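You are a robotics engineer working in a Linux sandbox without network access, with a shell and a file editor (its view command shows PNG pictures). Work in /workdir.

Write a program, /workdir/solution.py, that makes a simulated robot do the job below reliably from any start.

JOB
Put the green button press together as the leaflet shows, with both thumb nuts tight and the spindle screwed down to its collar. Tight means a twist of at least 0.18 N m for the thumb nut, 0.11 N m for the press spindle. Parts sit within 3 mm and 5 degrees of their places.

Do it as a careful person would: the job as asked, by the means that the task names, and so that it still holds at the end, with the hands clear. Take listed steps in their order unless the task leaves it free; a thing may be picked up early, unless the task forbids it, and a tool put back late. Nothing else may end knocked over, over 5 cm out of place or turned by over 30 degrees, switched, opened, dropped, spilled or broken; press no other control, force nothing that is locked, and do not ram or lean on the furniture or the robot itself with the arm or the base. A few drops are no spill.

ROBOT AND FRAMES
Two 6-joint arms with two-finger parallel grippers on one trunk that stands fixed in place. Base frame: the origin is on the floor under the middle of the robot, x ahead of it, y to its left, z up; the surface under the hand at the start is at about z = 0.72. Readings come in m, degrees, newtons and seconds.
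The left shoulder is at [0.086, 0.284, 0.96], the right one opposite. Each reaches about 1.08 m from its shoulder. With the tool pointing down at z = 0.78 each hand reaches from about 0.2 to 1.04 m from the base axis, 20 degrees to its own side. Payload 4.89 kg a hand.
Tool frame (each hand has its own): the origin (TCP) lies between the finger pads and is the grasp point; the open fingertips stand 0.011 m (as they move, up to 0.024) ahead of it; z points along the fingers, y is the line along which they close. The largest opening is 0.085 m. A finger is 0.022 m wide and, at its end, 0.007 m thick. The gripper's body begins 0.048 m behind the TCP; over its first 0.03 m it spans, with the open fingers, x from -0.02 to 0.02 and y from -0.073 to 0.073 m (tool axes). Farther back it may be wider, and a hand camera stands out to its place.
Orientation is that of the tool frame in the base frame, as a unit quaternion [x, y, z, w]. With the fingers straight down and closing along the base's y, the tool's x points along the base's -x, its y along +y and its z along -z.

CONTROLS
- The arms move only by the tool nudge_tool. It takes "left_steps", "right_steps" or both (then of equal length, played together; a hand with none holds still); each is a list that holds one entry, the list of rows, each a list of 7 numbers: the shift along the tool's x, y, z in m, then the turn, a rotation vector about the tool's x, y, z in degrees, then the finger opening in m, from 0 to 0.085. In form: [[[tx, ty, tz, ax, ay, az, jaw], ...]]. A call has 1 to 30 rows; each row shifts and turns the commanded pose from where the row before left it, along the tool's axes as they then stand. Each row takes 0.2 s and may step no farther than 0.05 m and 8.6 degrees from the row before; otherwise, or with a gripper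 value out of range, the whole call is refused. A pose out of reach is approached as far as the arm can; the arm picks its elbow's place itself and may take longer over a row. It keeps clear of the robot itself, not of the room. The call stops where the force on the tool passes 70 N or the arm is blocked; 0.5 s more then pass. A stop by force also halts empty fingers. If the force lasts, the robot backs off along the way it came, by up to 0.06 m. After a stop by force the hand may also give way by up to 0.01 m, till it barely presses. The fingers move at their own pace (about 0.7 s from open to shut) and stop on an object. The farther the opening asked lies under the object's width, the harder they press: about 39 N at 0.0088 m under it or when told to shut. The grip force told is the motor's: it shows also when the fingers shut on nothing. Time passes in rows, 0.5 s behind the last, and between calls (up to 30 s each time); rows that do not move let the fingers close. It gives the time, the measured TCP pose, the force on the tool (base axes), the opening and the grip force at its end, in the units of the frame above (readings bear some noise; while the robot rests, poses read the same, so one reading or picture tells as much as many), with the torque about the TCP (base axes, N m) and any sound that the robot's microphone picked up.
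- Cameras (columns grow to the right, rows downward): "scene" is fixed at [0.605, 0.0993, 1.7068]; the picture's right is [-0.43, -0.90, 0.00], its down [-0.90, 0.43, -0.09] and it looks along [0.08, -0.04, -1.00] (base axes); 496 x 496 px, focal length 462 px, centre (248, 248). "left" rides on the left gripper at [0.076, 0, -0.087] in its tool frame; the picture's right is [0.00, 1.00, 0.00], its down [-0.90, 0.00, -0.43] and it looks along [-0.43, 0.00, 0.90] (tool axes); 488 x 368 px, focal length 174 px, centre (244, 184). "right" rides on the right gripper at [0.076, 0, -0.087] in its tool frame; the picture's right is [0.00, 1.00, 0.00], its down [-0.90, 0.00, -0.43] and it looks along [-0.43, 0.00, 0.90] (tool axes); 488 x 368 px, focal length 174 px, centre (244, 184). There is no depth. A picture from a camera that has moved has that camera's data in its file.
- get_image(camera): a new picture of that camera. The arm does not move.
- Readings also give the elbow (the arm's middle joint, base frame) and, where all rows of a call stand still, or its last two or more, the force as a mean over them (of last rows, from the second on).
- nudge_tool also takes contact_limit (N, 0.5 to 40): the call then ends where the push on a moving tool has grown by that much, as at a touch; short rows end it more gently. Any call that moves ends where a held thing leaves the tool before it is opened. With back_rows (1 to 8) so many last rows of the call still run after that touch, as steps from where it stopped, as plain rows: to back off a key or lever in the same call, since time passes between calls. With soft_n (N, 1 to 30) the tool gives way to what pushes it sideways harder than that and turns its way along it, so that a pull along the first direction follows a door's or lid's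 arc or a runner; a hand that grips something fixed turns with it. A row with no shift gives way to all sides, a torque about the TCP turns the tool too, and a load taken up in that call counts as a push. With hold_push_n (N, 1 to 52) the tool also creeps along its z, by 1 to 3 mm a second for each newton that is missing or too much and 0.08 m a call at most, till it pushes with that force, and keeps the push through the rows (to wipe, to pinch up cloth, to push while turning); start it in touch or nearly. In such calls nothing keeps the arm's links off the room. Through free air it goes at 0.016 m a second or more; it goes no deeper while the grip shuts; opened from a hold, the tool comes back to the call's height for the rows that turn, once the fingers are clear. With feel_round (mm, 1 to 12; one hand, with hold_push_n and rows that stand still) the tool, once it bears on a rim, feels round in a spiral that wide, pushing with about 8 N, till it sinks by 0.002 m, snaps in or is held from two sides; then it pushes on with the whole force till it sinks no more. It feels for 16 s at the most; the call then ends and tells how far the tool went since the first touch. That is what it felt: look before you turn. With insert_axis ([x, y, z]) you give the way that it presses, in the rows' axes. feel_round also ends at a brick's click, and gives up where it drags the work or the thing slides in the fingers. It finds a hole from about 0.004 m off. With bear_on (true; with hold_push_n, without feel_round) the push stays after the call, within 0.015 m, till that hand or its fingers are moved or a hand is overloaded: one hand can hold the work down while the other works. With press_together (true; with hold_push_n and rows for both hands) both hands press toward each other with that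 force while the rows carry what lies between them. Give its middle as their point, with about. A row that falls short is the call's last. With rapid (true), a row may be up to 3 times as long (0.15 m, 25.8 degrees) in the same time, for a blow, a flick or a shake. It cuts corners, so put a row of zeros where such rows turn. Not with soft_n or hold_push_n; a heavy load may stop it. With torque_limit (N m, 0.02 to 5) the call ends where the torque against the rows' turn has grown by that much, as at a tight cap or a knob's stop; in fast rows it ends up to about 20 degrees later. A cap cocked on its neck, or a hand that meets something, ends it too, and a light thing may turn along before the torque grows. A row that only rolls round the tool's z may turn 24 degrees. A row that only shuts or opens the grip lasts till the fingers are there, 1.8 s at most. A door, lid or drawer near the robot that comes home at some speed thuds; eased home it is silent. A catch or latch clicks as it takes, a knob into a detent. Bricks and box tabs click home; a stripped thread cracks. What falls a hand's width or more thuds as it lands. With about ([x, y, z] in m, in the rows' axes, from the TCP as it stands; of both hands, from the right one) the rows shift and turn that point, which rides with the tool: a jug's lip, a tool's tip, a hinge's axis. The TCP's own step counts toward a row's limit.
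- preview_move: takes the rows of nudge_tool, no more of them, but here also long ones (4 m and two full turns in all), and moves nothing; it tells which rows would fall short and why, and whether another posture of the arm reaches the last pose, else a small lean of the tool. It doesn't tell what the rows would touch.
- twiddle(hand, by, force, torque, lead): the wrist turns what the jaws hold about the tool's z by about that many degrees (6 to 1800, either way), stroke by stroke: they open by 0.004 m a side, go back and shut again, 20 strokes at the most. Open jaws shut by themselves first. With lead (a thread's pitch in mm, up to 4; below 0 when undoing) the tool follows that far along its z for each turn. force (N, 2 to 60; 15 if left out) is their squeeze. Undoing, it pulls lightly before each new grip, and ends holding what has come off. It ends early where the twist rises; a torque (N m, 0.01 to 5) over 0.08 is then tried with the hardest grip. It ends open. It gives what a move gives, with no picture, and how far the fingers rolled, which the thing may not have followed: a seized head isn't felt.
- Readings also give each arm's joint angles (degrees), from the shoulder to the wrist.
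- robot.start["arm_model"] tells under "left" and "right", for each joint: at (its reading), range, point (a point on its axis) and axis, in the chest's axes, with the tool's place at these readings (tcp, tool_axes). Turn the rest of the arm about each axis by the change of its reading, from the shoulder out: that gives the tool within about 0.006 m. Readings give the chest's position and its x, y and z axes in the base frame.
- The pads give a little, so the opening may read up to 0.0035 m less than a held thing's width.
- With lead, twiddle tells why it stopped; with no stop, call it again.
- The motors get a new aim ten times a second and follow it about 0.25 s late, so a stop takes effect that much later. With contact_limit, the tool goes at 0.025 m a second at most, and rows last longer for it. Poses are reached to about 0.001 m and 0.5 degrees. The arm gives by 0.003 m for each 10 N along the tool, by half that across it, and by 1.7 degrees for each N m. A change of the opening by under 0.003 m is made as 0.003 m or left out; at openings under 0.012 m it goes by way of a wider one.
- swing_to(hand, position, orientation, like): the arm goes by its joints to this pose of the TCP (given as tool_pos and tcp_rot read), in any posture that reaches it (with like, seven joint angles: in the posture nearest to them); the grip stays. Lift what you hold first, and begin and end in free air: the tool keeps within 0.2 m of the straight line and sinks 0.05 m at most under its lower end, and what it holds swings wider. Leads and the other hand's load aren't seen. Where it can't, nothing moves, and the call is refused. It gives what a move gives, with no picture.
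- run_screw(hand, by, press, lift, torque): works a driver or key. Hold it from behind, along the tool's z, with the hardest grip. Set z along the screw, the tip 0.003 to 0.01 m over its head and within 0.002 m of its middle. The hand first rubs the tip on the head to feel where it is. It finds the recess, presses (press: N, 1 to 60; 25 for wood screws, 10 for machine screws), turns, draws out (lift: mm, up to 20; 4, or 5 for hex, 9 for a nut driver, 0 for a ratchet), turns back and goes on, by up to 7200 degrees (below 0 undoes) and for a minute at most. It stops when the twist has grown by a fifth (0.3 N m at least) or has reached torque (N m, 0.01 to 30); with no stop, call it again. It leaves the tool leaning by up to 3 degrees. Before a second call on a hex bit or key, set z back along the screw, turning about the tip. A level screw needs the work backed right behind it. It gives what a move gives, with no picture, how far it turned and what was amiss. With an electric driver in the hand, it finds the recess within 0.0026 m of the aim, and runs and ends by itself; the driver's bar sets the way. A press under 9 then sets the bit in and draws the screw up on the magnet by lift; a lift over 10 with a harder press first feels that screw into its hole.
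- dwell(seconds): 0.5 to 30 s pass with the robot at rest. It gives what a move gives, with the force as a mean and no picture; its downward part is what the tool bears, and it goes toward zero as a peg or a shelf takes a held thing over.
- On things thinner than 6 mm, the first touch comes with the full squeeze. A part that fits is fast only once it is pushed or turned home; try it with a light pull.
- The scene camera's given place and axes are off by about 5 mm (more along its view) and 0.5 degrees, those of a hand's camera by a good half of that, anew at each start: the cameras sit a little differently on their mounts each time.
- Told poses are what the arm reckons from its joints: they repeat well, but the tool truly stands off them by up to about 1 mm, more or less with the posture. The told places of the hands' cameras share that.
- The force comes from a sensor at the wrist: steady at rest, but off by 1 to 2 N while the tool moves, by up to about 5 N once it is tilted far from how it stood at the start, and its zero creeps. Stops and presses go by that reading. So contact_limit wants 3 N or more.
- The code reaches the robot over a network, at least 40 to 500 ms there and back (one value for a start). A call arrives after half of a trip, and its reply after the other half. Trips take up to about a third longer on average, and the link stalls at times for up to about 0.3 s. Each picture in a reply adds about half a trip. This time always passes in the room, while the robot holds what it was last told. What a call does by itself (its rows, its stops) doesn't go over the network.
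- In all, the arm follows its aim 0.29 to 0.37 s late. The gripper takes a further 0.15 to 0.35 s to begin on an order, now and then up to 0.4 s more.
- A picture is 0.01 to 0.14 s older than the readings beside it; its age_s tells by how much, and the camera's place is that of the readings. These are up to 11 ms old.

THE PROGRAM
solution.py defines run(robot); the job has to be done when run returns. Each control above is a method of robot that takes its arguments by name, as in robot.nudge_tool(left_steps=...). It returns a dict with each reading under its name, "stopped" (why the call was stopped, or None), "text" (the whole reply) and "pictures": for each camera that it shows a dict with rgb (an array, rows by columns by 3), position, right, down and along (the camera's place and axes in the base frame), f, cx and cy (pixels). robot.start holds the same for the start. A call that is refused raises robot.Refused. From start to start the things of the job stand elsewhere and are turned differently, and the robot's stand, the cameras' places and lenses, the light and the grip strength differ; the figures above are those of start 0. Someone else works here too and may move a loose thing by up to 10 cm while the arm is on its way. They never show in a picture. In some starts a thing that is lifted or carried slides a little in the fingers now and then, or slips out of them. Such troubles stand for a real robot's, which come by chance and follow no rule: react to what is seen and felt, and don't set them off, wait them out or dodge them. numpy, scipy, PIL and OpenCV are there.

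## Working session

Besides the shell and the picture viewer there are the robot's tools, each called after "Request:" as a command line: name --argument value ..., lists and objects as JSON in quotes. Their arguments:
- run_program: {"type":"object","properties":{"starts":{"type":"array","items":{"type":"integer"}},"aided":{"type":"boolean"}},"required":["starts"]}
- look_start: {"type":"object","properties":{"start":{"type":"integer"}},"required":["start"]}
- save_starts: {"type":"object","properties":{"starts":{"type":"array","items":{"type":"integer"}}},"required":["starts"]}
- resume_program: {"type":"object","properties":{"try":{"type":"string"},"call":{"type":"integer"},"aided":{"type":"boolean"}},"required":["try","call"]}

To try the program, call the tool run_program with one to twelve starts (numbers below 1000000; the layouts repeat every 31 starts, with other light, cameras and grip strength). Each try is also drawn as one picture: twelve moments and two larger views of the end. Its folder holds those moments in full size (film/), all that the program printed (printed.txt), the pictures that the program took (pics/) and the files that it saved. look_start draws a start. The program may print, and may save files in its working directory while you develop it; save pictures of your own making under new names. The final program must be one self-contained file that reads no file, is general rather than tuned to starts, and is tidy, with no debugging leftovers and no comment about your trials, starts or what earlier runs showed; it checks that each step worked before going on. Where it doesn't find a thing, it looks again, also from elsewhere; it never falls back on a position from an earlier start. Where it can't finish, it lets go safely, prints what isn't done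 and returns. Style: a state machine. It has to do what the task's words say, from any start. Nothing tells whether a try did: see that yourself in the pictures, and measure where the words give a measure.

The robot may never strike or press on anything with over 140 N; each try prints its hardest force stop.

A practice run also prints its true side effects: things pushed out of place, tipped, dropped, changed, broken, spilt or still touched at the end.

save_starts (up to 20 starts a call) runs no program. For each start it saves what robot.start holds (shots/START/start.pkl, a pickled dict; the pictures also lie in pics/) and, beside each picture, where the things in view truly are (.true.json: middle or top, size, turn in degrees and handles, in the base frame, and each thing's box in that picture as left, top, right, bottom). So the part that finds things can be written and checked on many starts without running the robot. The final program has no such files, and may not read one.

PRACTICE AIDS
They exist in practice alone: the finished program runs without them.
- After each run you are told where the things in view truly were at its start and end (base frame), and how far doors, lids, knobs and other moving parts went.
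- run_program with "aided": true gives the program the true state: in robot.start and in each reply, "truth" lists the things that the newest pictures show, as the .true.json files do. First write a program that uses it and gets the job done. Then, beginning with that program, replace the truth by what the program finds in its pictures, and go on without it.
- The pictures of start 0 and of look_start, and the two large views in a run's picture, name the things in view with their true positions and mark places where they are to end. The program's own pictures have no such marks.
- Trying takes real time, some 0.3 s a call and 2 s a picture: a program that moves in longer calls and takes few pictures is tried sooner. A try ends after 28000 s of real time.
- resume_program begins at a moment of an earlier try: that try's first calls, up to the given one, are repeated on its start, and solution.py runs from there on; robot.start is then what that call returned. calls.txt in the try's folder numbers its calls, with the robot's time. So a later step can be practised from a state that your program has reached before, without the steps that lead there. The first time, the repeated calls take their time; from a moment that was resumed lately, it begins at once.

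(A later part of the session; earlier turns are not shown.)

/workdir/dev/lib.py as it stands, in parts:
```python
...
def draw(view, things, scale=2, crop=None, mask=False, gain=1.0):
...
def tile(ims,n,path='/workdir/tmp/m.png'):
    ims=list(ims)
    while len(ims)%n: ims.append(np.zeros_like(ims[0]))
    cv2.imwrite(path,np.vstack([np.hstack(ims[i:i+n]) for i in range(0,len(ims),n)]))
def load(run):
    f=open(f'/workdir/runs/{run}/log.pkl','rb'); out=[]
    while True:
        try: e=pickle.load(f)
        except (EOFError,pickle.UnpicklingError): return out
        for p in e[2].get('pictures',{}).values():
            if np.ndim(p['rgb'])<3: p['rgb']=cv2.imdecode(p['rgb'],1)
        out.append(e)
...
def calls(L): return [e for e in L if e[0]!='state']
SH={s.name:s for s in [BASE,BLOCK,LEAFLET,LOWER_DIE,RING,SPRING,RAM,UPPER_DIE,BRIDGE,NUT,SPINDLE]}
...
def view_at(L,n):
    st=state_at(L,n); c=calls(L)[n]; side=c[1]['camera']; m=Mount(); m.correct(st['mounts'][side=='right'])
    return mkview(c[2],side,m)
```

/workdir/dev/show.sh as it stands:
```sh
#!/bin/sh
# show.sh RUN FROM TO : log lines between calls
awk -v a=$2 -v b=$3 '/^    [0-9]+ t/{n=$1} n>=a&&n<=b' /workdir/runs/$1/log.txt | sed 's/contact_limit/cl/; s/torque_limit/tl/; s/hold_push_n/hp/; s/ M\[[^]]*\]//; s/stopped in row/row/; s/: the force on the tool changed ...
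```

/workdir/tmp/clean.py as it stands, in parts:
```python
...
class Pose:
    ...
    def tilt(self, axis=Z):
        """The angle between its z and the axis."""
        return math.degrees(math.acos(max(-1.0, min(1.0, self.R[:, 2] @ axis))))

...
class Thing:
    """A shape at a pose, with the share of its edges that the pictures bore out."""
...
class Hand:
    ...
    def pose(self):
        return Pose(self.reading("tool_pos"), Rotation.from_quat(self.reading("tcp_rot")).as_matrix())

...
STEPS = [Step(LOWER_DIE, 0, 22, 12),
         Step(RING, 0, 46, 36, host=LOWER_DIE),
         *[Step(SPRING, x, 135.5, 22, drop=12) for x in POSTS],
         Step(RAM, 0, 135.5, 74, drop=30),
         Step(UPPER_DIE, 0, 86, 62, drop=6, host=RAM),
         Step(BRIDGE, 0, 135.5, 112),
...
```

Request:
run_program --starts '[8,9,10,11,12,14,15,16,17,18,19,20]' --aided true

```text
start 8: the program ran to its end; ended at 1007 s after 396 calls; force stops 0; side effects: none; picture: runs/018_start8/film.png
truly, at the start (base frame, m): lower die middle [0.967, -0.118, 0.737], turned 172.0 degrees; die ring middle [0.867, -0.081, 0.731], turned -45.0 degrees; die spring middle [0.538, -0.057, 0.746], turned 49.0 degrees; die spring middle [0.827, 0.125, 0.746], turned -52.0 degrees; ram plate middle [0.601, 0.182, 0.726], turned 96.0 degrees; upper die middle [0.625, 0.02, 0.737], turned 61.0 degrees; press bridge middle [0.713, 0.274, 0.73], turned -26.0 degrees; thumb nut middle [0.685, -0.187, 0.727], turned 61.0 degrees; thumb nut middle [0.772, -0.157, 0.727], turned -48.0 degrees; press spindle middle [0.715, -0.093, 0.736], turned -171.0 degrees; press base middle [0.785, 0.042, 0.788], turned -45.0 degrees
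truly, at the end (base frame, m): lower die middle [0.785, 0.043, 0.749], turned -158.0 degrees; die ring middle [0.785, 0.043, 0.767], turned -60.0 degrees; die spring middle [0.742, 0.085, 0.768], turned 58.0 degrees; die spring middle [0.827, 0.0, 0.768], turned -56.0 degrees; ram plate middle [0.785, 0.042, 0.8], turned 135.0 degrees; upper die middle [0.785, 0.042, 0.799], turned 76.0 degrees; press bridge middle [0.785, 0.042, 0.842], turned -45.0 degrees; thumb nut middle [0.743, 0.085, 0.855], turned -173.0 degrees; thumb nut middle [0.827, 0.0, 0.855], turned 25.0 degrees; press spindle middle [0.785, 0.042, 0.856], turned -111.0 degrees
The press is put together.

start 9: the program ran to its end; ended at 903 s after 387 calls; force stops 0; side effects: none; picture: runs/018_start9/film.png
truly, at the start (base frame, m): lower die middle [0.626, -0.21, 0.737], turned 54.0 degrees; die ring middle [0.665, -0.123, 0.731], turned 153.0 degrees; die spring middle [0.812, 0.065, 0.746], turned -19.0 degrees; die spring middle [0.729, 0.079, 0.746], turned -140.0 degrees; ram plate middle [0.778, 0.179, 0.726], turned -169.0 degrees; upper die middle [0.968, -0.115, 0.737], turned 161.0 degrees; press bridge middle [0.945, 0.07, 0.73], turned 80.0 degrees; thumb nut middle [0.86, -0.392, 0.727], turned 24.0 degrees; thumb nut middle [0.726, -0.165, 0.727], turned -65.0 degrees; press spindle middle [0.957, -0.296, 0.736], turned -110.0 degrees; large flower button middle [0.755, -0.469, 0.724], turned 106.0 degrees
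truly, at the end (base frame, m): lower die middle [0.835, -0.076, 0.749], turned 69.0 degrees; die ring middle [0.835, -0.076, 0.767], turned -178.0 degrees; die spring middle [0.835, -0.135, 0.768], turned -28.0 degrees; die spring middle [0.835, -0.015, 0.768], turned -149.0 degrees; ram plate middle [0.836, -0.075, 0.8], turned -90.0 degrees; upper die middle [0.836, -0.075, 0.799], turned 179.0 degrees; press bridge middle [0.836, -0.075, 0.842], turned 90.0 degrees; thumb nut middle [0.835, -0.015, 0.855], turned 159.0 degrees; thumb nut middle [0.835, -0.135, 0.855], turned 56.0 degrees; press spindle middle [0.836, -0.075, 0.856], turned -135.0 degrees; large flower button middle [0.755, -0.469, 0.724], turned 106.0 degrees
The press is put together.

start 10: the program ran to its end; ended at 983 s after 414 calls; force stops 0; side effects: none; picture: runs/018_start10/film.png
truly, at the start (base frame, m): lower die middle [0.759, -0.185, 0.737], turned -2.0 degrees; die ring middle [0.743, 0.0, 0.731], turned -1.0 degrees; die spring middle [0.751, 0.215, 0.746], turned -40.0 degrees; die spring middle [0.682, 0.309, 0.746], turned 177.0 degrees; ram plate middle [0.901, 0.282, 0.726], turned 150.0 degrees; upper die middle [0.717, -0.128, 0.737], turned 38.0 degrees; press bridge middle [0.627, 0.193, 0.73], turned -100.0 degrees; thumb nut middle [0.687, 0.036, 0.727], turned 114.0 degrees; thumb nut middle [0.823, -0.116, 0.727], turned -58.0 degrees; press spindle middle [0.941, -0.215, 0.736], turned -20.0 degrees; press base middle [0.835, 0.075, 0.788], turned -90.0 degrees; large flower button middle [0.755, -0.319, 0.724], turned 106.0 degrees
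truly, at the end (base frame, m): lower die middle [0.836, 0.075, 0.749], turned -27.0 degrees; die ring middle [0.836, 0.076, 0.767], turned -31.0 degrees; die spring middle [0.835, 0.135, 0.768], turned -61.0 degrees; die spring middle [0.835, 0.015, 0.768], turned 159.0 degrees; ram plate middle [0.835, 0.074, 0.8], turned 90.0 degrees; upper die middle [0.835, 0.075, 0.799], turned 35.0 degrees; press bridge middle [0.836, 0.074, 0.842], turned 90.0 degrees; thumb nut middle [0.835, 0.135, 0.855], turned -127.0 degrees; thumb nut middle [0.835, 0.015, 0.855], turned 73.0 degrees; press spindle middle [0.836, 0.074, 0.856], turned -97.0 degrees; brooch back middle [0.74, -0.44, 0.735], turned -95.0 degrees; brooch back middle [0.74, -0.505, 0.735], turned 4.0 degrees; brooch back middle [0.74, -0.57, 0.735], turned 103.0 degrees
Setback: the lower die slipped out of the fingers.
Setback: the ram plate slipped out of the fingers.
The press is put together.

start 11: the program ran to its end; ended at 1130 s after 420 calls; force stops 0; side effects: none; picture: runs/018_start11/film.png
truly, at the start (base frame, m): lower die middle [0.635, -0.042, 0.737], turned -74.0 degrees; die ring middle [0.71, 0.005, 0.731], turned -48.0 degrees; die spring middle [0.728, -0.071, 0.746], turned -90.0 degrees; die spring middle [0.634, 0.046, 0.746], turned -23.0 degrees; ram plate middle [0.8, 0.227, 0.726], turned -6.0 degrees; upper die middle [0.789, -0.341, 0.737], turned -105.0 degrees; press bridge middle [0.763, 0.147, 0.73], turned -176.0 degrees; thumb nut middle [0.804, -0.28, 0.727], turned 73.0 degrees; thumb nut middle [0.873, -0.254, 0.727], turned -146.0 degrees; press spindle middle [0.944, -0.023, 0.736], turned -117.0 degrees; large flower button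 middle [0.755, -0.419, 0.724], turned 106.0 degrees; large flower button middle [0.839, -0.421, 0.724], turned -125.0 degrees; spindle block middle [0.925, -0.155, 0.74], turned -90.0 degrees; large flower button middle [0.926, -0.42, 0.724], turned 4.0 degrees; brooch back middle [0.74, -0.54, 0.735], turned -95.0 degrees; press base middle [0.835, -0.025, 0.788], turned -90.0 degrees
truly, at the end (base frame, m): die ring middle [0.835, -0.024, 0.767], turned -62.0 degrees; ram plate middle [0.835, -0.025, 0.8], turned -90.0 degrees; press bridge middle [0.834, -0.026, 0.842], turned 90.0 degrees; thumb nut middle [0.835, 0.035, 0.855], turned -141.0 degrees; thumb nut middle [0.834, -0.085, 0.855], turned -17.0 degrees; press spindle middle [0.834, -0.026, 0.856], turned 106.0 degrees; brooch back middle [0.74, -0.54, 0.735], turned -95.0 degrees; large flower button middle [0.755, -0.419, 0.724], turned 106.0 degrees
Setback: the die ring is not where it was.
Setback: the ram plate slipped out of the fingers.
The press is put together.

start 12: the program ran to its end; ended at 915 s after 384 calls; force stops 0; side effects: none; picture: runs/018_start12/film.png
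truly, at the start (base frame, m): lower die middle [0.598, -0.184, 0.737], turned 139.0 degrees; die ring middle [0.752, -0.267, 0.731], turned -77.0 degrees; die spring middle [0.669, 0.197, 0.746], turned 93.0 degrees; die spring middle [0.727, 0.196, 0.746], turned 89.0 degrees; ram plate middle [0.864, 0.108, 0.726], turned -54.0 degrees; upper die middle [0.937, -0.373, 0.737], turned -31.0 degrees; press bridge middle [0.738, 0.046, 0.73], turned 91.0 degrees; thumb nut middle [0.685, -0.371, 0.727], turned 121.0 degrees; thumb nut middle [0.923, -0.092, 0.727], turned -102.0 degrees; press spindle middle [0.88, -0.227, 0.736], turned 157.0 degrees; large flower button middle [0.755, -0.469, 0.724], turned 106.0 degrees; large flower button middle [0.839, -0.471, 0.724], turned -125.0 degrees; press base middle [0.835, -0.075, 0.788], turned -90.0 degrees
truly, at the end (base frame, m): lower die middle [0.835, -0.074, 0.749], turned 154.0 degrees; die ring middle [0.835, -0.074, 0.767], turned -31.0 degrees; die spring middle [0.835, -0.134, 0.768], turned 80.0 degrees; die spring middle [0.835, -0.015, 0.768], turned 76.0 degrees; ram plate middle [0.835, -0.075, 0.8], turned -90.0 degrees; upper die middle [0.835, -0.075, 0.799], turned 2.0 degrees; press bridge middle [0.835, -0.075, 0.842], turned 90.0 degrees; thumb nut middle [0.835, -0.015, 0.855], turned -107.0 degrees; thumb nut middle [0.835, -0.135, 0.855], turned -61.0 degrees; press spindle middle [0.835, -0.075, 0.856], turned -144.0 degrees; large flower button middle [0.755, -0.469, 0.724], turned 106.0 degrees
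The press is put together.

start 14: the program ran to its end; ended at 954 s after 400 calls; force stops 0; side effects: none; picture: runs/018_start14/film.png
truly, at the start (base frame, m): lower die middle [0.877, -0.01, 0.737], turned 18.0 degrees; die ring middle [0.95, -0.279, 0.731], turned 156.0 degrees; die spring middle [0.652, 0.018, 0.746], turned -57.0 degrees; die spring middle [0.585, 0.243, 0.746], turned -98.0 degrees; ram plate middle [0.66, 0.14, 0.726], turned -109.0 degrees; upper die middle [0.71, -0.34, 0.737], turned 48.0 degrees; press bridge middle [0.788, 0.182, 0.73], turned 50.0 degrees; thumb nut middle [0.675, -0.046, 0.727], turned 41.0 degrees; thumb nut middle [0.901, -0.081, 0.727], turned -165.0 degrees; press spindle middle [0.754, -0.188, 0.736], turned -90.0 degrees; large flower button middle [0.705, -0.419, 0.724], turned 106.0 degrees; large flower button middle [0.789, -0.421, 0.724], turned -125.0 degrees; spindle block middle [0.875, -0.155, 0.74], turned -90.0 degrees; press base middle [0.785, -0.025, 0.788], turned -90.0 degrees; brooch back middle [0.69, -0.54, 0.735], turned -95.0 degrees; large flower button middle [0.876, -0.42, 0.724], turned 4.0 degrees
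truly, at the end (base frame, m): lower die middle [0.784, -0.025, 0.749], turned 33.0 degrees; die ring middle [0.784, -0.024, 0.767], turned -150.0 degrees; die spring middle [0.784, -0.085, 0.768], turned -70.0 degrees; die spring middle [0.785, 0.035, 0.768], turned -120.0 degrees; ram plate middle [0.784, -0.025, 0.8], turned 90.0 degrees; upper die middle [0.784, -0.025, 0.799], turned 75.0 degrees; press bridge middle [0.785, -0.026, 0.842], turned -90.0 degrees; thumb nut middle [0.785, 0.035, 0.855], turned 172.0 degrees; thumb nut middle [0.785, -0.085, 0.855], turned -65.0 degrees; press spindle middle [0.785, -0.026, 0.856], turned -134.0 degrees; brooch back middle [0.69, -0.54, 0.735], turned -95.0 degrees; large flower button middle [0.705, -0.419, 0.724], turned 106.0 degrees; brooch back middle [0.69, -0.605, 0.735], turned 4.0 degrees
Setback: the die ring is not where it was.
The press is put together.

start 15: the program ran to its end; ended at 915 s after 389 calls; force stops 0; side effects: none; picture: runs/018_start15/film.png
truly, at the start (base frame, m): lower die middle [0.753, -0.252, 0.737], turned -38.0 degrees; die ring middle [0.61, -0.322, 0.731], turned 44.0 degrees; die spring middle [0.612, 0.026, 0.746], turned 3.0 degrees; die spring middle [0.494, -0.167, 0.746], turned 127.0 degrees; ram plate middle [0.708, 0.12, 0.726], turned -52.0 degrees; upper die middle [0.936, -0.187, 0.737], turned 113.0 degrees; press bridge middle [0.544, 0.089, 0.73], turned 33.0 degrees; thumb nut middle [0.629, -0.25, 0.727], turned 70.0 degrees; thumb nut middle [1.029, -0.125, 0.727], turned 55.0 degrees; press spindle middle [0.896, -0.26, 0.736], turned 24.0 degrees; press leaflet middle [0.911, 0.122, 0.853], turned -44.0 degrees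; press base middle [0.714, -0.099, 0.788], turned -45.0 degrees; spindle block middle [0.87, -0.127, 0.74], turned -45.0 degrees
truly, at the end (base frame, m): lower die middle [0.714, -0.1, 0.749], turned -53.0 degrees; die ring middle [0.714, -0.1, 0.767], turned 45.0 degrees; die spring middle [0.756, -0.141, 0.768], turned -10.0 degrees; die spring middle [0.672, -0.057, 0.768], turned 122.0 degrees; ram plate middle [0.713, -0.099, 0.8], turned -45.0 degrees; upper die middle [0.714, -0.099, 0.799], turned 116.0 degrees; press bridge middle [0.714, -0.1, 0.842], turned -45.0 degrees; thumb nut middle [0.756, -0.141, 0.855], turned -154.0 degrees; thumb nut middle [0.672, -0.057, 0.855], turned -171.0 degrees; press spindle middle [0.714, -0.1, 0.856], turned -42.0 degrees
The press is put together.

start 16: the program ran to its end; ended at 1072 s after 399 calls; force stops 0; side effects: none; picture: runs/018_start16/film.png
truly, at the start (base frame, m): lower die middle [0.802, -0.247, 0.737], turned 110.0 degrees; die ring middle [0.692, -0.096, 0.731], turned -120.0 degrees; die spring middle [0.621, 0.032, 0.746], turned 58.0 degrees; die spring middle [0.85, 0.104, 0.746], turned -82.0 degrees; ram plate middle [0.738, 0.235, 0.726], turned -171.0 degrees; upper die middle [0.72, -0.276, 0.737], turned -126.0 degrees; press bridge middle [0.742, 0.136, 0.73], turned -153.0 degrees; thumb nut middle [0.878, -0.254, 0.727], turned 17.0 degrees; thumb nut middle [0.957, -0.258, 0.727], turned 52.0 degrees; press spindle middle [0.924, -0.179, 0.736], turned -137.0 degrees; press base middle [0.785, -0.025, 0.788], turned -90.0 degrees
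truly, at the end (base frame, m): lower die middle [0.786, -0.026, 0.749], turned 140.0 degrees; die ring middle [0.786, -0.026, 0.767], turned -90.0 degrees; die spring middle [0.785, 0.035, 0.768], turned 71.0 degrees; die spring middle [0.785, -0.086, 0.768], turned -102.0 degrees; ram plate middle [0.786, -0.025, 0.8], turned 90.0 degrees; upper die middle [0.786, -0.025, 0.799], turned -97.0 degrees; press bridge middle [0.786, -0.026, 0.842], turned 90.0 degrees; thumb nut middle [0.785, -0.085, 0.855], turned 144.0 degrees; thumb nut middle [0.786, 0.035, 0.855], turned -166.0 degrees; press spindle middle [0.786, -0.026, 0.856], turned -137.0 degrees; brooch back middle [0.69, -0.54, 0.735], turned -95.0 degrees; large flower button middle [0.705, -0.419, 0.724], turned 106.0 degrees; brooch back middle [0.69, -0.605, 0.735], turned 4.0 degrees
The press is put together.

start 17: the program ran to its end; ended at 1234 s after 538 calls; force stops 0; side effects: none; picture: runs/018_start17/film.png
truly, at the start (base frame, m): lower die middle [0.796, -0.19, 0.737], turned 105.0 degrees; die ring middle [0.863, -0.308, 0.731], turned 20.0 degrees; die spring middle [0.599, -0.097, 0.746], turned -139.0 degrees; die spring middle [0.604, 0.086, 0.746], turned 98.0 degrees; ram plate middle [0.697, 0.132, 0.726], turned -94.0 degrees; upper die middle [0.683, -0.087, 0.737], turned 46.0 degrees; press bridge middle [0.929, 0.168, 0.73], turned -91.0 degrees; thumb nut middle [0.782, 0.173, 0.727], turned -134.0 degrees; thumb nut middle [0.873, 0.021, 0.727], turned 77.0 degrees; press spindle middle [0.948, -0.167, 0.736], turned 29.0 degrees; large flower button middle [0.705, -0.419, 0.724], turned 106.0 degrees; spindle block middle [0.875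, -0.155, 0.74], turned -90.0 degrees; press base middle [0.785, -0.025, 0.788], turned -90.0 degrees; large flower button middle [0.789, -0.421, 0.724], turned -125.0 degrees; large flower button middle [0.876, -0.42, 0.724], turned 4.0 degrees; brooch back middle [0.69, -0.54, 0.735], turned -95.0 degrees
truly, at the end (base frame, m): lower die middle [0.785, -0.025, 0.749], turned 124.0 degrees; die ring middle [0.785, -0.025, 0.767], turned 61.0 degrees; die spring middle [0.785, 0.035, 0.768], turned -126.0 degrees; die spring middle [0.785, -0.085, 0.768], turned 92.0 degrees; ram plate middle [0.785, -0.025, 0.8], turned -90.0 degrees; upper die middle [0.786, -0.025, 0.799], turned 58.0 degrees; press bridge middle [0.785, -0.026, 0.842], turned -90.0 degrees; thumb nut middle [0.785, 0.035, 0.855], turned -17.0 degrees; thumb nut middle [0.785, -0.085, 0.855], turned -151.0 degrees; press spindle middle [0.948, -0.167, 0.736], turned 29.0 degrees; brooch back middle [0.69, -0.54, 0.735], turned -95.0 degrees; large flower button middle [0.705, -0.419, 0.724], turned 106.0 degrees; brooch back middle [0.69, -0.605, 0.735], turned 4.0 degrees
Setback: no hand can take the press spindle where it lies.
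Setback: no hand can take the press spindle where it lies.
Setback: no hand can take the press spindle where it lies.
Setback: no hand can take the press spindle where it lies.
Setback: no hand can take the press spindle where it lies.
Setback: no hand can take the press spindle where it lies.
Setback: no hand can take the press spindle where it lies.
Setback: no hand can take the press spindle where it lies.
Setback: no hand can take the press spindle where it lies.
Not done: press spindle

start 18: the program ran to its end; ended at 1033 s after 400 calls; force stops 0; side effects: none; picture: runs/018_start18/film.png
truly, at the start (base frame, m): lower die middle [0.795, -0.171, 0.737], turned -39.0 degrees; die ring middle [0.788, -0.282, 0.731], turned 91.0 degrees; die spring middle [0.67, 0.217, 0.746], turned 5.0 degrees; die spring middle [0.741, 0.107, 0.746], turned 38.0 degrees; ram plate middle [0.582, 0.167, 0.726], turned -80.0 degrees; upper die middle [0.675, 0.085, 0.737], turned -117.0 degrees; press bridge middle [0.828, 0.184, 0.73], turned -84.0 degrees; thumb nut middle [0.909, -0.049, 0.727], turned 87.0 degrees; thumb nut middle [0.902, 0.027, 0.727], turned 109.0 degrees; press spindle middle [0.629, -0.163, 0.736], turned -117.0 degrees; large flower button middle [0.705, -0.419, 0.724], turned 106.0 degrees; press base middle [0.785, -0.025, 0.788], turned -90.0 degrees; spindle block middle [0.875, -0.155, 0.74], turned -90.0 degrees; large flower button middle [0.789, -0.421, 0.724], turned -125.0 degrees
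truly, at the end (base frame, m): lower die middle [0.785, -0.025, 0.749], turned 9.0 degrees; die ring middle [0.785, -0.024, 0.767], turned 136.0 degrees; die spring middle [0.785, 0.034, 0.768], turned -7.0 degrees; die spring middle [0.784, -0.085, 0.768], turned 26.0 degrees; ram plate middle [0.784, -0.026, 0.8], turned -90.0 degrees; upper die middle [0.785, -0.026, 0.799], turned -130.0 degrees; press bridge middle [0.785, -0.025, 0.842], turned -90.0 degrees; thumb nut middle [0.785, -0.085, 0.855], turned 178.0 degrees; thumb nut middle [0.785, 0.035, 0.855], turned -114.0 degrees; press spindle middle [0.785, -0.025, 0.856], turned 161.0 degrees; brooch back middle [0.69, -0.54, 0.735], turned -95.0 degrees; large flower button middle [0.705, -0.419, 0.724], turned 106.0 degrees; brooch back middle [0.69, -0.605, 0.735], turned 4.0 degrees
Setback: the lower die is not where it was.
The press is put together.

start 19: the program ran to its end; ended at 633 s after 288 calls; force stops 0; side effects: none; picture: runs/018_start19/film.png
truly, at the start (base frame, m): lower die middle [0.718, -0.342, 0.737], turned 74.0 degrees; die ring middle [0.829, -0.315, 0.731], turned 9.0 degrees; die spring middle [0.631, 0.022, 0.746], turned -1.0 degrees; die spring middle [0.611, 0.157, 0.746], turned -170.0 degrees; ram plate middle [0.568, 0.262, 0.726], turned 170.0 degrees; upper die middle [0.574, -0.266, 0.737], turned -143.0 degrees; press bridge middle [0.825, 0.082, 0.73], turned 84.0 degrees; thumb nut middle [0.884, -0.246, 0.727], turned 145.0 degrees; thumb nut middle [0.602, -0.075, 0.727], turned 45.0 degrees; press spindle middle [0.683, -0.164, 0.736], turned 116.0 degrees; large flower button middle [0.655, -0.419, 0.724], turned 106.0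 degrees; large flower button middle [0.739, -0.421, 0.724], turned -125.0 degrees; large flower button middle [0.826, -0.42, 0.724], turned 4.0 degrees; brooch back middle [0.64, -0.54, 0.735], turned -95.0 degrees; press base middle [0.735, -0.025, 0.788], turned -90.0 degrees; spindle block middle [0.825, -0.155, 0.74], turned -90.0 degrees
truly, at the end (base frame, m): lower die middle [0.735, -0.025, 0.749], turned 134.0 degrees; die ring middle [0.735, -0.025, 0.767], turned 54.0 degrees; die spring middle [0.558, -0.011, 0.732], turned -91.0 degrees; die spring middle [0.735, -0.086, 0.768], turned 173.0 degrees; ram plate middle [0.571, 0.261, 0.726], turned 170.0 degrees; upper die middle [0.574, -0.266, 0.737], turned -143.0 degrees; press bridge middle [0.825, 0.082, 0.73], turned 84.0 degrees; thumb nut middle [0.884, -0.246, 0.727], turned 145.0 degrees; thumb nut middle [0.602, -0.075, 0.727], turned 45.0 degrees; press spindle middle [0.683, -0.164, 0.736], turned 116.0 degrees; brooch back middle [0.64, -0.54, 0.735], turned -95.0 degrees; large flower button middle [0.655, -0.419, 0.724], turned 106.0 degrees; brooch back middle [0.64, -0.605, 0.735], turned 4.0 degrees; brooch back middle [0.64, -0.67, 0.735], turned 103.0 degrees; large flower button middle [0.739, -0.421, 0.724], turned -125.0 degrees
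Setback: the die spring slipped out of the fingers.
Setback: the die spring does not go in.
Setback: the die spring does not go in.
Setback: the die spring is not where it was.
Setback: the die spring does not go in.
Setback: the die spring is not where it was.
Setback: the die spring does not go in.
Setback: the die spring is not where it was.
Setback: the die spring is not where it was.
Setback: the die spring is not where it was.
Not done: die spring, ram plate, upper die, press bridge, thumb nut, thumb nut, press spindle

start 20: the program ran to its end; ended at 577 s after 239 calls; force stops 0; side effects: none; picture: runs/018_start20/film.png
truly, at the start (base frame, m): lower die middle [0.897, -0.038, 0.737], turned -94.0 degrees; die ring middle [0.661, -0.144, 0.731], turned 163.0 degrees; die spring middle [0.668, 0.17, 0.746], turned -41.0 degrees; die spring middle [0.634, 0.301, 0.746], turned 145.0 degrees; ram plate middle [0.76, 0.214, 0.726], turned -83.0 degrees; upper die middle [0.77, -0.197, 0.737], turned -28.0 degrees; press bridge middle [0.896, 0.229, 0.73], turned -64.0 degrees; thumb nut middle [1.036, -0.218, 0.727], turned -134.0 degrees; thumb nut middle [0.719, -0.256, 0.727], turned 168.0 degrees; press spindle middle [0.901, 0.062, 0.736], turned 50.0 degrees; large flower button middle [0.705, -0.369, 0.724], turned 106.0 degrees; large flower button middle [0.789, -0.371, 0.724], turned -125.0 degrees
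truly, at the end (base frame, m): lower die middle [0.879, -0.046, 0.737], turned -53.0 degrees; die ring middle [0.661, -0.144, 0.731], turned 163.0 degrees; die spring middle [0.668, 0.17, 0.746], turned -41.0 degrees; die spring middle [0.634, 0.301, 0.746], turned 145.0 degrees; ram plate middle [0.76, 0.214, 0.726], turned -83.0 degrees; upper die middle [0.77, -0.197, 0.737], turned -28.0 degrees; press bridge middle [0.896, 0.229, 0.73], turned -64.0 degrees; thumb nut middle [1.036, -0.218, 0.727], turned -134.0 degrees; thumb nut middle [0.719, -0.256, 0.727], turned 168.0 degrees; press spindle middle [0.901, 0.062, 0.736], turned 50.0 degrees; brooch back middle [0.69, -0.49, 0.735], turned -95.0 degrees; brooch back middle [0.69, -0.555, 0.735], turned 4.0 degrees; large flower button middle [0.705, -0.369, 0.724], turned 106.0 degrees; brooch back middle [0.69, -0.62, 0.735], turned 103.0 degrees
Setback: the lower die slipped out of the fingers.
Setback: the lower die was not found.
Setback: the lower die is not where it was.
Setback: the lower die was not found.
Setback: the lower die is not where it was.
Setback: the lower die was not found.
Setback: the lower die is not where it was.
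Setback: the lower die was not found.
Setback: the lower die is not where it was.
Not done: lower die, die ring, die spring, die spring, ram plate, upper die, press bridge, thumb nut, thumb nut, press spindle
```

```bash
cd /workdir; cat > tmp/c3.py <<'E'
exec(open('/workdir/dev/lib.py').read())
for run in sys.argv[1:]:
    L=load(run); C=calls(L)
    for n,(name,kw,d) in enumerate(C):
        if name=='nudge_tool' and d['stopped'] and 'left the tool' in d['stopped']:
            h='left' if 'left_steps' in kw else 'right'
            st=[(b,x) for a,b,x in L if a=='state' and x['n']<n][-1]
            part=STEPS[st[1]['mounted']].part.name
            nxt=next(c[2] for c in C[n:] if c[0]=='get_image')
            print(run,n,st[0],part,len(kw[h+'_steps'][0]),d['stopped'][:16],np.array(C[n-1][2][h+'_tool_pos']),np.array(d[h+'_tool_pos'])*1000,'tilt %.0f'%Pose(R=Rotation.from_quat(d[h+'_tcp_rot']).as_matrix()).tilt(-Z),[(t['centre'],t['tilt']) for t in nxt.get('truth',[]) if t['name']==part])
            print('   ',[l for l in d['text'].split('\n') if not l.startswith(('left_','right_','chest','time'))])
    # held part: truth against belief at carry
    out=[]
    for a,b,x in L:
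        if a=='state' and b=='insert':
            nm,kw,d=C[x['n']]; h=kw['camera']
            tool=Pose(d[h+'_tool_pos'],Rotation.from_quat(d[h+'_tcp_rot']).as_matrix())
            t=Thing(SH[x['load'][0]],tool@Pose(*x['load'][1:]))
            tr=min((q for q in d['truth'] if q['name']==t.shape.name),key=lambda q:np.linalg.norm(q['centre']-t.middle),default=None)
            if tr: 
                e=(tr['centre']-t.middle)@tool.R*1000
                out.append(f"{t.shape.name.split()[-1][:3]}({e[0]:.0f},{e[1]:.0f},{e[2]:.0f};{tr['tilt']}/{min(t.pose.tilt(),t.pose.tilt(-Z)):.0f})")
    print(run[4:],*out)
E
python3 tmp/c3.py $(cd runs; ls -d 018*)
```

```text
018_start10 34 insert lower die 5 stopped in row 5 [0.83 0.07 0.91] [827.7  74.  791.6] tilt 40 [([0.835, 0.075, 0.749], 0)]
    ["right joints allow a turn about the tool's z of: [150.0, -190.0]", 'stopped in row 5 (right hand): the held thing left the tool; the commanded pose is now the measured one']
018_start10 113 carry ram plate 14 stopped in row 6 [0.9  0.28 0.81] [872.4 217.7 902.7] tilt 0 [([0.9, 0.278, 0.726], 0)]
    ["left joints allow a turn about the tool's z of: [130.0, -210.0]", 'heard: thud', 'stopped in row 6 (left hand): the held thing left the tool; the commanded pose is now the measured one']
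start10 die(3,0,-1;0/0) rin(2,1,-0;0/0) spr(3,1,-0;0/0) spr(2,2,-0;0/0) pla(2,-0,1;2/1) die(2,1,-0;0/0) bri(1,-1,0;0/0) nut(1,-1,-0;1/0) nut(2,1,-0;1/0) spi(0,-0,-1;0/0)
018_start11 116 grasp ram plate 4 stopped in row 4 [0.8  0.23 0.75] [799.9 227.3 806.2] tilt 0 [([0.804, 0.256, 0.726], 0)]
    ["left joints allow a turn about the tool's z of: [170.0, -170.0]", 'stopped in row 4 (left hand): the held thing left the tool; the commanded pose is now the measured one']
start11 die(0,0,0;0/0) rin(-0,1,0;0/0) spr(-0,-0,0;0/0) spr(-0,-1,0;0/0) pla(-1,0,-1;0/0) die(-0,1,0;0/0) bri(-1,-1,0;0/0) nut(0,0,0;1/0) nut(1,1,3;0/0) spi(1,0,-1;20/20)
start12 die(-0,0,-0;0/0) rin(0,0,-1;0/0) spr(-0,-0,1;0/0) spr(-1,-0,-0;0/0) pla(-1,0,1;0/0) die(-2,-0,-1;0/0) bri(0,-0,-0;0/0) nut(1,0,0;0/0) nut(-0,0,-0;1/0) spi(-0,0,0;1/0)
start14 die(-0,-1,-1;0/0) rin(0,-1,-0;0/0) spr(-1,-0,-0;0/0) spr(-1,-1,-0;0/0) pla(0,-1,0;0/0) die(-0,-1,-1;0/0) bri(-0,0,0;0/0) nut(-0,-0,-0;0/0) nut(-0,-1,-0;1/0) spi(-0,-1,-0;32/32)
start15 die(-0,-1,-0;0/0) rin(-0,-0,-0;0/0) spr(-1,0,0;0/0) spr(-1,0,0;0/0) pla(1,-0,0;0/0) die(-0,0,0;0/0) bri(-1,0,0;0/0) nut(-1,-0,0;1/0) nut(-1,0,1;0/0) spi(-1,-0,1;0/0)
start16 die(0,-0,0;0/0) rin(-0,-0,-1;0/0) spr(1,-0,-0;0/0) spr(0,-1,0;0/0) pla(-0,-0,0;0/0) die(-0,1,1;1/0) bri(0,-0,-0;1/0) nut(0,-0,-0;0/0) nut(-0,-0,-0;0/0) spi(1,-0,-3;32/32)
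start17 die(1,-0,-0;0/0) rin(-1,0,0;0/0) spr(-1,0,-0;0/0) spr(0,0,0;0/0) pla(-0,0,-0;0/0) die(-1,-1,2;1/0) bri(-0,-0,-0;0/0) nut(0,-0,0;1/0) nut(-1,-0,1;0/0)
start18 die(-0,0,0;0/0) rin(-1,-0,-0;0/0) spr(-0,1,0;0/0) spr(0,-1,0;0/0) pla(-0,-0,-0;0/0) die(-1,0,-0;0/0) bri(-0,-0,0;0/0) nut(-0,1,0;0/0) nut(-1,-1,-0;0/0) spi(-0,-0,0;1/0)
018_start19 67 carry die spring 11 stopped in row 7 [0.63 0.02 0.84] [710.2 -56.3 934.9] tilt 0 [([0.638, -0.035, 0.732], 90), ([0.611, 0.157, 0.746], 0)]
    ["right joints allow a turn about the tool's z of: [170.0, -170.0]", 'heard: thud', 'stopped in row 7 (right hand): the held thing left the tool; the commanded pose is now the measured one']
start19 die(0,0,-1;0/0) rin(-1,-0,0;0/0) spr(-0,1,-1;0/0) spr(1,-0,-3;148/34) spr(-0,0,1;153/32) spr(-1,0,1;151/32) spr(-0,0,0;148/32)
018_start20 30 carry lower die 20 stopped in row 6 [ 0.89 -0.03  0.82] [880.1  -9.1 914. ] tilt 37 [([0.879, -0.046, 0.737], 90)]
    ["left joints allow a turn about the tool's z of: [140.0, -200.0]", 'heard: thud', 'stopped in row 6 (left hand): the held thing left the tool; the commanded pose is now the measured one']
start20
start8 die(1,1,-1;0/0) rin(0,-0,0;0/0) spr(1,1,0;0/0) spr(1,1,-1;0/0) pla(0,0,-0;0/0) die(0,0,-0;0/0) bri(-0,-0,-0;0/0) nut(0,1,-0;1/0) nut(0,-0,-0;1/0) spi(-0,1,0;1/0)
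start9 die(0,0,-0;0/0) rin(0,-0,-1;0/0) spr(1,-0,0;0/0) spr(-0,-0,-0;0/0) pla(1,-0,0;0/0) die(0,0,0;0/0) bri(-1,1,1;0/0) nut(0,-0,-0;0/0) nut(-0,-1,1;0/0) spi(1,1,-3;33/32)
```

```bash
cd /workdir; dev/show.sh 018_start19 67 104 150; dev/show.sh 018_start10 20 60 130 | grep -v "^[0-9]* t.* [0-9]*  p"; grep -c feel_round runs/018*/log.txt
```

```text
67 t129 r 11  p(710.2 -56.3 934.9) F(0.8 0.9 0.0) w0.0 row 7: the held thing left the tool; the commanded pose is now the measured one heard: thud
!!  carry Trouble('the die spring slipped out of the fingers')
== recover call 67 step 2
68 t131 r 1  p(710.5 -56.6 934.9) F(0.3 0.3 0.0) w32.1 
69 t132 r 4  p(710.1 -56.7 994.8) F(0.8 0.3 -0.7) w32.1 
== check call 69 step 2
70 t135 r 7  p(794.4 -126.0 899.6) F(0.3 -0.6 -0.2) w84.8 
72 t137 r 5  p(734.5 -85.8 900.0) F(1.5 -0.2 1.0) w84.8 
fit[follow_press] press base m0.82 at(734.6 -25.5 787.7) d(-0.3 0.1 -0.0) r(-0.0 0.0 0.1)
fit[check] die spring m0.01 at(734.6 -85.5 768.0) d(0.0 0.0 -0.0) r(0.0 0.0 -0.0)
fit[check] die spring m0.00 at(734.5 -85.5 772.0) d(-0.0 -0.0 0.0) r(-0.0 -0.0 -0.0)
fit[check] die spring m0.01 at(734.7 -85.6 776.0) d(0.1 -0.2 0.0) r(0.1 0.1 -0.0)
fit[check] die spring m0.01 at(735.4 -84.5 780.0) d(0.8 1.0 0.0) r(0.2 -0.2 -0.0)
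fit[check] die spring m0.02 at(735.3 -84.7 784.0) d(0.8 0.8 0.0) r(0.2 -0.1 0.0)
fit[check] die spring m0.03 at(734.9 -85.1 788.0) d(0.3 0.4 0.0) r(0.1 0.0 0.0)
fit[check] die spring m0.03 at(734.1 -85.2 792.0) d(-0.4 0.2 -0.0) r(-0.0 -0.0 0.0)
fit[check] die spring m0.02 at(734.2 -85.8 796.0) d(-0.4 -0.4 -0.0) r(-0.1 0.1 -0.0)
fit[check] die spring m0.01 at(734.1 -86.0 800.0) d(-0.4 -0.6 -0.0) r(-0.1 0.0 -0.0)
fit[check] die spring m0.01 at(734.5 -85.6 804.0) d(-0.1 -0.1 0.0) r(0.0 0.0 -0.0)
fit[check] die spring m0.12 at(734.6 -85.2 808.0) d(0.0 0.2 -0.0) r(-0.0 0.0 -0.0)
fit[check] die spring m0.06 at(734.4 -85.4 812.0) d(-0.1 0.0 0.0) r(0.0 -0.0 0.0)
fit[check] die spring m0.07 at(736.5 -85.1 816.0) d(2.0 0.3 0.0) r(-0.2 0.5 -0.0)
fit[check] die spring m0.08 at(733.8 -84.2 820.0) d(-0.8 1.2 0.0) r(-0.3 -0.2 -0.0)
fit[check] die spring m0.07 at(733.7 -85.5 824.0) d(-0.8 -0.1 -0.0) r(0.0 -0.2 0.0)
fit[check] die spring m0.07 at(732.8 -85.8 828.0) d(-1.7 -0.3 -0.0) r(0.2 -0.5 0.0)
fit[check] die spring m0.05 at(735.1 -86.2 832.0) d(0.6 -0.7 0.0) r(0.2 0.2 0.0)
fit[check] die spring m0.06 at(734.3 -85.3 836.0) d(-0.2 0.2 -0.0) r(-0.1 -0.1 0.0)
fit[check] die spring m0.05 at(733.2 -86.6 840.0) d(-1.3 -1.2 -0.0) r(0.4 -0.4 -0.0)
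fit[check] die spring m0.06 at(734.7 -84.1 844.0) d(0.2 1.4 0.0) r(-0.4 0.1 0.0)
fit[check] die spring m0.06 at(733.4 -85.7 848.0) d(-1.2 -0.2 -0.0) r(-0.0 -0.3 -0.0)
fit[check] die spring m0.04 at(734.9 -87.2 852.0) d(0.4 -1.7 -0.0) r(0.6 0.1 -0.0)
fit[check] die spring m0.06 at(734.3 -84.9 856.0) d(-0.3 0.6 0.0) r(-0.2 -0.1 -0.0)
fit[check] die spring m0.06 at(733.6 -85.3 860.0) d(-1.0 0.2 0.0) r(-0.1 -0.1 -0.0)
fit[check] die spring m0.04 at(734.5 -86.8 864.0) d(-0.0 -1.3 -0.0) r(0.3 -0.1 0.0)
fit[check] die spring m0.06 at(734.7 -85.5 868.0) d(0.2 -0.0 0.0) r(0.0 -0.3 -0.0)
fit[check] die spring m0.08 at(733.9 -84.2 872.0) d(-0.7 1.2 0.0) r(0.1 -0.3 0.0)
fit[check] die spring m0.08 at(734.9 -85.4 876.0) d(0.4 0.0 0.0) r(-0.5 0.2 -0.0)
fit[check] die spring m0.10 at(734.5 -85.5 880.0) d(-0.1 -0.0 0.0) r(-0.5 0.1 -0.0)
== look_near call 73 step 2
74 t141 r 12  p(734.7 -86.1 901.3) F(0.2 -0.9 -0.6) w84.8 
76 t146 r 20  p(734.7 -85.7 900.9) F(0.0 -0.8 0.1) w84.8 
search 1 die spring:0.55(638.1 -35.5 731.7)
== choose call 77 step 2
== approach call 77 step 2
78 t151 r 16  p(420.8 -451.0 1019.6) F(0.8 0.2 -0.2) w84.8 
79 t155 l 15  p(611.0 155.7 840.5) F(-0.1 0.9 0.1) w85.3 
fit[approach] die spring m0.76 at(611.1 156.3 746.0) d(-0.1 -0.4 -0.0) r(-0.0 -0.0 -0.0)
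== grasp call 80 step 2
81 t157 l 3  p(610.9 155.8 840.6) F(0.1 0.5 0.4) w36.7 
82 t159 l 3  p(611.2 156.9 839.4) F(0.0 0.5 0.6) w36.7 
83 t162 l 7 {'cl': 8} p(611.3 156.5 779.5) F(0.3 0.7 0.6) w36.7 
84 t163 l 1  p(611.3 156.6 779.6) F(0.1 1.0 0.7) w24.0 
85 t165 l 4  p(611.2 156.4 839.2) F(0.0 0.5 -0.8) w24.0 
== carry call 85 step 2
86 t168 l 13  p(799.8 -53.2 935.0) F(0.0 0.7 -0.2) w24.0 
88 t170 l 5  p(735.5 -84.3 935.1) F(0.0 1.0 -0.1) w24.0 
fit[see_hold] die spring m0.74 at(0.1 0.0 32.7) d(0.1 0.0 -0.9) r(-0.1 -0.7 -0.0)
fit[follow_press] press base m0.72 at(734.9 -25.4 787.7) d(0.3 0.0 0.0) r(-0.0 0.0 -0.0)
== insert call 89 step 2
90 t172 l 4  p(735.5 -84.3 935.1) F(-0.2 1.0 -0.1) w24.0 
91 t174 l 3  p(735.5 -84.2 923.6) F(-0.2 0.8 -0.4) w24.0 
92 t175 l 3  p(734.8 -86.0 923.1) F(0.0 0.8 -0.2) w24.0 
93 t180 l 12 {'cl': 4} p(735.0 -86.1 812.1) F(-0.3 1.4 0.0) w24.0 
94 t182 l 1  p(735.0 -86.1 812.1) F(0.0 1.0 0.3) w37.3 
95 t183 l 5  p(734.7 -86.0 930.9) F(0.0 0.7 0.4) w37.3 
== check call 95 step 2
96 t186 l 5  p(799.5 -53.8 899.3) F(0.0 0.6 -0.1) w85.3 
98 t188 l 5  p(734.8 -86.2 899.7) F(0.1 0.6 0.5) w85.3 
fit[follow_press] press base m0.67 at(734.8 -25.3 787.7) d(-0.1 0.1 0.0) r(-0.0 0.0 0.0)
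fit[check] die spring m0.66 at(735.2 -85.7 768.0) d(0.4 -0.3 0.0) r(-0.2 -0.5 -0.0)
fit[check] die spring m0.62 at(735.0 -85.4 772.0) d(0.3 -0.1 -0.0) r(-0.3 -0.7 -0.0)
fit[check] die spring m0.50 at(734.9 -85.3 776.0) d(0.2 0.1 -0.0) r(-0.2 -0.6 -0.0)
fit[check] die spring m0.41 at(735.3 -85.7 780.0) d(0.5 -0.4 0.0) r(0.5 0.2 -0.0)
fit[check] die spring m0.38 at(735.0 -85.6 784.0) d(0.3 -0.3 0.0) r(0.1 -0.5 0.0)
fit[check] die spring m0.33 at(734.9 -85.4 788.0) d(0.2 -0.1 -0.0) r(-0.5 -0.7 -0.0)
fit[check] die spring m0.28 at(734.8 -85.4 792.0) d(0.1 -0.0 -0.0) r(-0.6 -0.6 -0.0)
fit[check] die spring m0.24 at(735.1 -85.7 796.0) d(0.4 -0.3 0.0) r(0.0 -0.1 -0.0)
fit[check] die spring m0.21 at(735.0 -85.6 800.0) d(0.3 -0.3 0.0) r(0.0 -0.1 0.0)
fit[check] die spring m0.19 at(734.9 -85.5 804.0) d(0.2 -0.2 -0.0) r(-0.2 -0.2 -0.0)
fit[check] die spring m0.23 at(734.9 -85.2 808.0) d(0.2 0.1 -0.0) r(-0.5 0.1 0.0)
fit[check] die spring m0.13 at(734.9 -85.7 812.0) d(0.1 -0.3 0.0) r(0.2 -0.1 -0.0)
fit[check] die spring m0.16 at(735.5 -86.4 816.0) d(0.8 -1.1 0.0) r(0.7 0.5 -0.0)
fit[check] die spring m0.16 at(734.7 -85.5 820.0) d(0.0 -0.2 -0.0) r(0.0 0.1 -0.0)
fit[check] die spring m0.14 at(733.7 -85.4 824.0) d(-1.0 -0.1 -0.0) r(0.5 -0.9 0.0)
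fit[check] die spring m0.09 at(733.7 -84.9 828.0) d(-1.0 0.4 -0.0) r(0.2 -0.5 -0.0)
fit[check] die spring m0.06 at(736.1 -86.4 832.0) d(1.3 -1.1 0.0) r(-0.1 0.2 -0.0)
fit[check] die spring m0.05 at(734.5 -85.3 836.0) d(-0.2 -0.0 -0.0) r(-0.4 -0.1 -0.0)
fit[check] die spring m0.04 at(734.9 -84.2 840.0) d(0.1 1.1 -0.0) r(-0.7 0.3 0.0)
fit[check] die spring m0.04 at(735.4 -84.5 844.0) d(0.6 0.8 0.0) r(0.1 0.3 -0.0)
fit[check] die spring m0.03 at(735.1 -85.5 848.0) d(0.4 -0.1 -0.0) r(-0.1 0.1 0.0)
fit[check] die spring m0.05 at(735.0 -86.3 852.0) d(0.2 -1.0 0.0) r(0.2 0.0 -0.0)
fit[check] die spring m0.04 at(734.5 -85.2 856.0) d(-0.2 0.1 -0.0) r(-0.1 -0.1 -0.0)
fit[check] die spring m0.06 at(734.2 -84.1 860.0) d(-0.6 1.2 -0.0) r(-0.2 -0.1 0.0)
fit[check] die spring m0.05 at(734.7 -85.2 864.0) d(-0.0 0.1 0.0) r(-0.0 -0.0 0.0)
fit[check] die spring m0.07 at(736.5 -85.4 868.0) d(1.8 -0.1 0.0) r(-0.2 0.1 -0.0)
fit[check] die spring m0.07 at(735.0 -85.0 872.0) d(0.3 0.3 0.0) r(-0.2 0.3 -0.0)
fit[check] die spring m0.05 at(734.0 -84.1 876.0) d(-0.8 1.3 -0.0) r(-0.1 -0.1 0.0)
fit[check] die spring m0.04 at(735.1 -85.8 880.0) d(0.3 -0.5 0.0) r(0.1 0.2 -0.0)
== choose call 99 step 3
== approach call 99 step 3
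100 t197 l 22  p(651.3 -12.9 807.4) F(0.1 1.4 0.5) w85.3 
fit[approach] die spring m0.38 at(638.6 -34.9 731.7) d(0.5 0.6 -0.0) r(-0.0 0.0 0.4)
== grasp call 101 step 3
102 t199 l 3  p(651.7 -11.8 807.0) F(0.1 1.3 0.3) w36.7 
103 t202 l 6 {'cl': 8} p(651.4 -12.1 747.6) F(0.1 1.3 0.8) w36.7 
104 t204 l 1  p(651.5 -12.1 747.8) F(0.4 1.3 1.1) w23.2 
fit[survey] press base m0.77 at(836.4 73.6 787.8) d(0.0 -0.0 0.0) r(-0.0 -0.0 -0.0)
search 2 leaflet:0.77(1030.0 -506.0 720.0) leaflet:0.74(1029.7 39.8 720.0)
search 11 ram plate:0.82(902.7 280.7 726.0) die ring:0.79(745.0 -1.0 730.8) thumb nut:0.76(824.9 -117.0 727.5) spindle block:0.75(
== choose call 22 step 0
== approach call 22 step 0
fit[approach] lower die m0.64 at(761.7 -183.7 736.8) d(1.0 1.6 0.0) r(0.0 -0.0 -0.0)
== grasp call 24 step 0
26 t65 r 7 {'cl': 8} p(753.9 -188.3 757.4) F(-1.1 0.1 -0.2) w47.1 
== carry call 28 step 0
fit[see_hold] lower die m0.50 at(7.6 -0.1 20.9) d(1.3 -0.1 -0.9) r(-0.0 -0.8 0.0)
fit[follow_press] press base m0.72 at(836.7 74.4 787.8) d(0.3 0.6 0.0) r(0.0 -0.0 0.1)
== insert call 32 step 0
!!  insert Trouble('the lower die slipped out of the fingers')
== recover call 34 step 0
== check call 36 step 0
fit[follow_press] press base m0.65 at(836.6 74.4 787.8) d(-0.2 -0.1 0.0) r(0.0 -0.0 -0.1)
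fit[check] lower die m0.57 at(836.8 74.9 748.8) d(0.3 0.6 0.0) r(0.2 0.5 -0.0)
fit[check] lower die m0.53 at(835.1 74.0 752.6) d(-1.4 -0.3 -0.1) r(0.6 -0.3 0.0)
fit[check] lower die m0.15 at(837.2 74.8 756.8) d(0.7 0.5 0.0) r(-0.2 0.2 -0.0)
== choose call 40 step 1
== approach call 40 step 1
fit[approach] die ring m0.78 at(745.0 -1.8 730.8) d(0.2 -0.9 0.0) r(-0.0 -0.0 -0.0)
== grasp call 43 step 1
46 t101 l 7 {'cl': 8} p(744.5 -2.1 747.2) F(0.3 0.2 -0.1) w51.3 
== carry call 48 step 1
fit[see_hold] die ring m0.51 at(0.4 0.0 15.2) d(0.6 0.0 -1.6) r(0.0 -0.2 0.0)
fit[follow_press] press base m0.83 at(836.8 73.2 787.8) d(0.2 -1.2 -0.0) r(-0.0 -0.0 -0.1)
== insert call 52 step 1
55 t114 l 3 {'cl': 4} p(836.7 73.9 783.9) F(0.2 0.2 0.4) w36.9 row 3 touch
== check call 57 step 1
fit[follow_press] press base m0.82 at(836.7 73.1 787.8) d(-0.1 -0.1 -0.0) r(0.0 -0.0 0.0)
fit[check] die ring m0.66 at(837.4 74.0 766.8) d(0.6 0.3 0.0) r(0.1 -0.0 0.0)
fit[check] die ring m0.64 at(836.3 74.3 770.7) d(-0.5 0.6 -0.1) r(0.1 0.0 0.0)
fit[check] die ring m0.50 at(835.3 74.6 774.6) d(-1.6 0.9 -0.1) r(-0.0 0.1 -0.0)
fit[check] die ring m0.34 at(834.3 74.2 778.7) d(-2.5 0.5 -0.1) r(-0.1 -0.1 0.0)
== choose call 61 step 2
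== approach call 61 step 2
runs/018_start10/log.txt:1
runs/018_start11/log.txt:2
runs/018_start12/log.txt:0
runs/018_start14/log.txt:0
runs/018_start15/log.txt:0
runs/018_start16/log.txt:1
runs/018_start17/log.txt:0
runs/018_start18/log.txt:0
runs/018_start19/log.txt:8
runs/018_start20/log.txt:0
runs/018_start8/log.txt:1
runs/018_start9/log.txt:0
```

```bash
cd /workdir; cat > tmp/c1.py <<'E'
exec(open('/workdir/dev/lib.py').read())
ims=[]
for run,ns,name in (('018_start20',range(31,50),'lower die'),('018_start19',range(68,86),'die spring')):
  L=load(run); C=calls(L)
  ns=[n for n in ns if C[n][0]=='get_image'][:6]
  for n in ns:
    t=[t for t in C[n][2]['truth'] if t['name']==name and (t['tilt']>20 or t['centre'][2]>0.8)]
    v=view_at(L,n)
    ims.append(draw(v,[],3,crop=(t[0]['centre'],120)) if t else np.zeros((240,240,3),np.uint8))
tile(ims,6)
E
python3 tmp/c1.py
```

```text
(no output)
```

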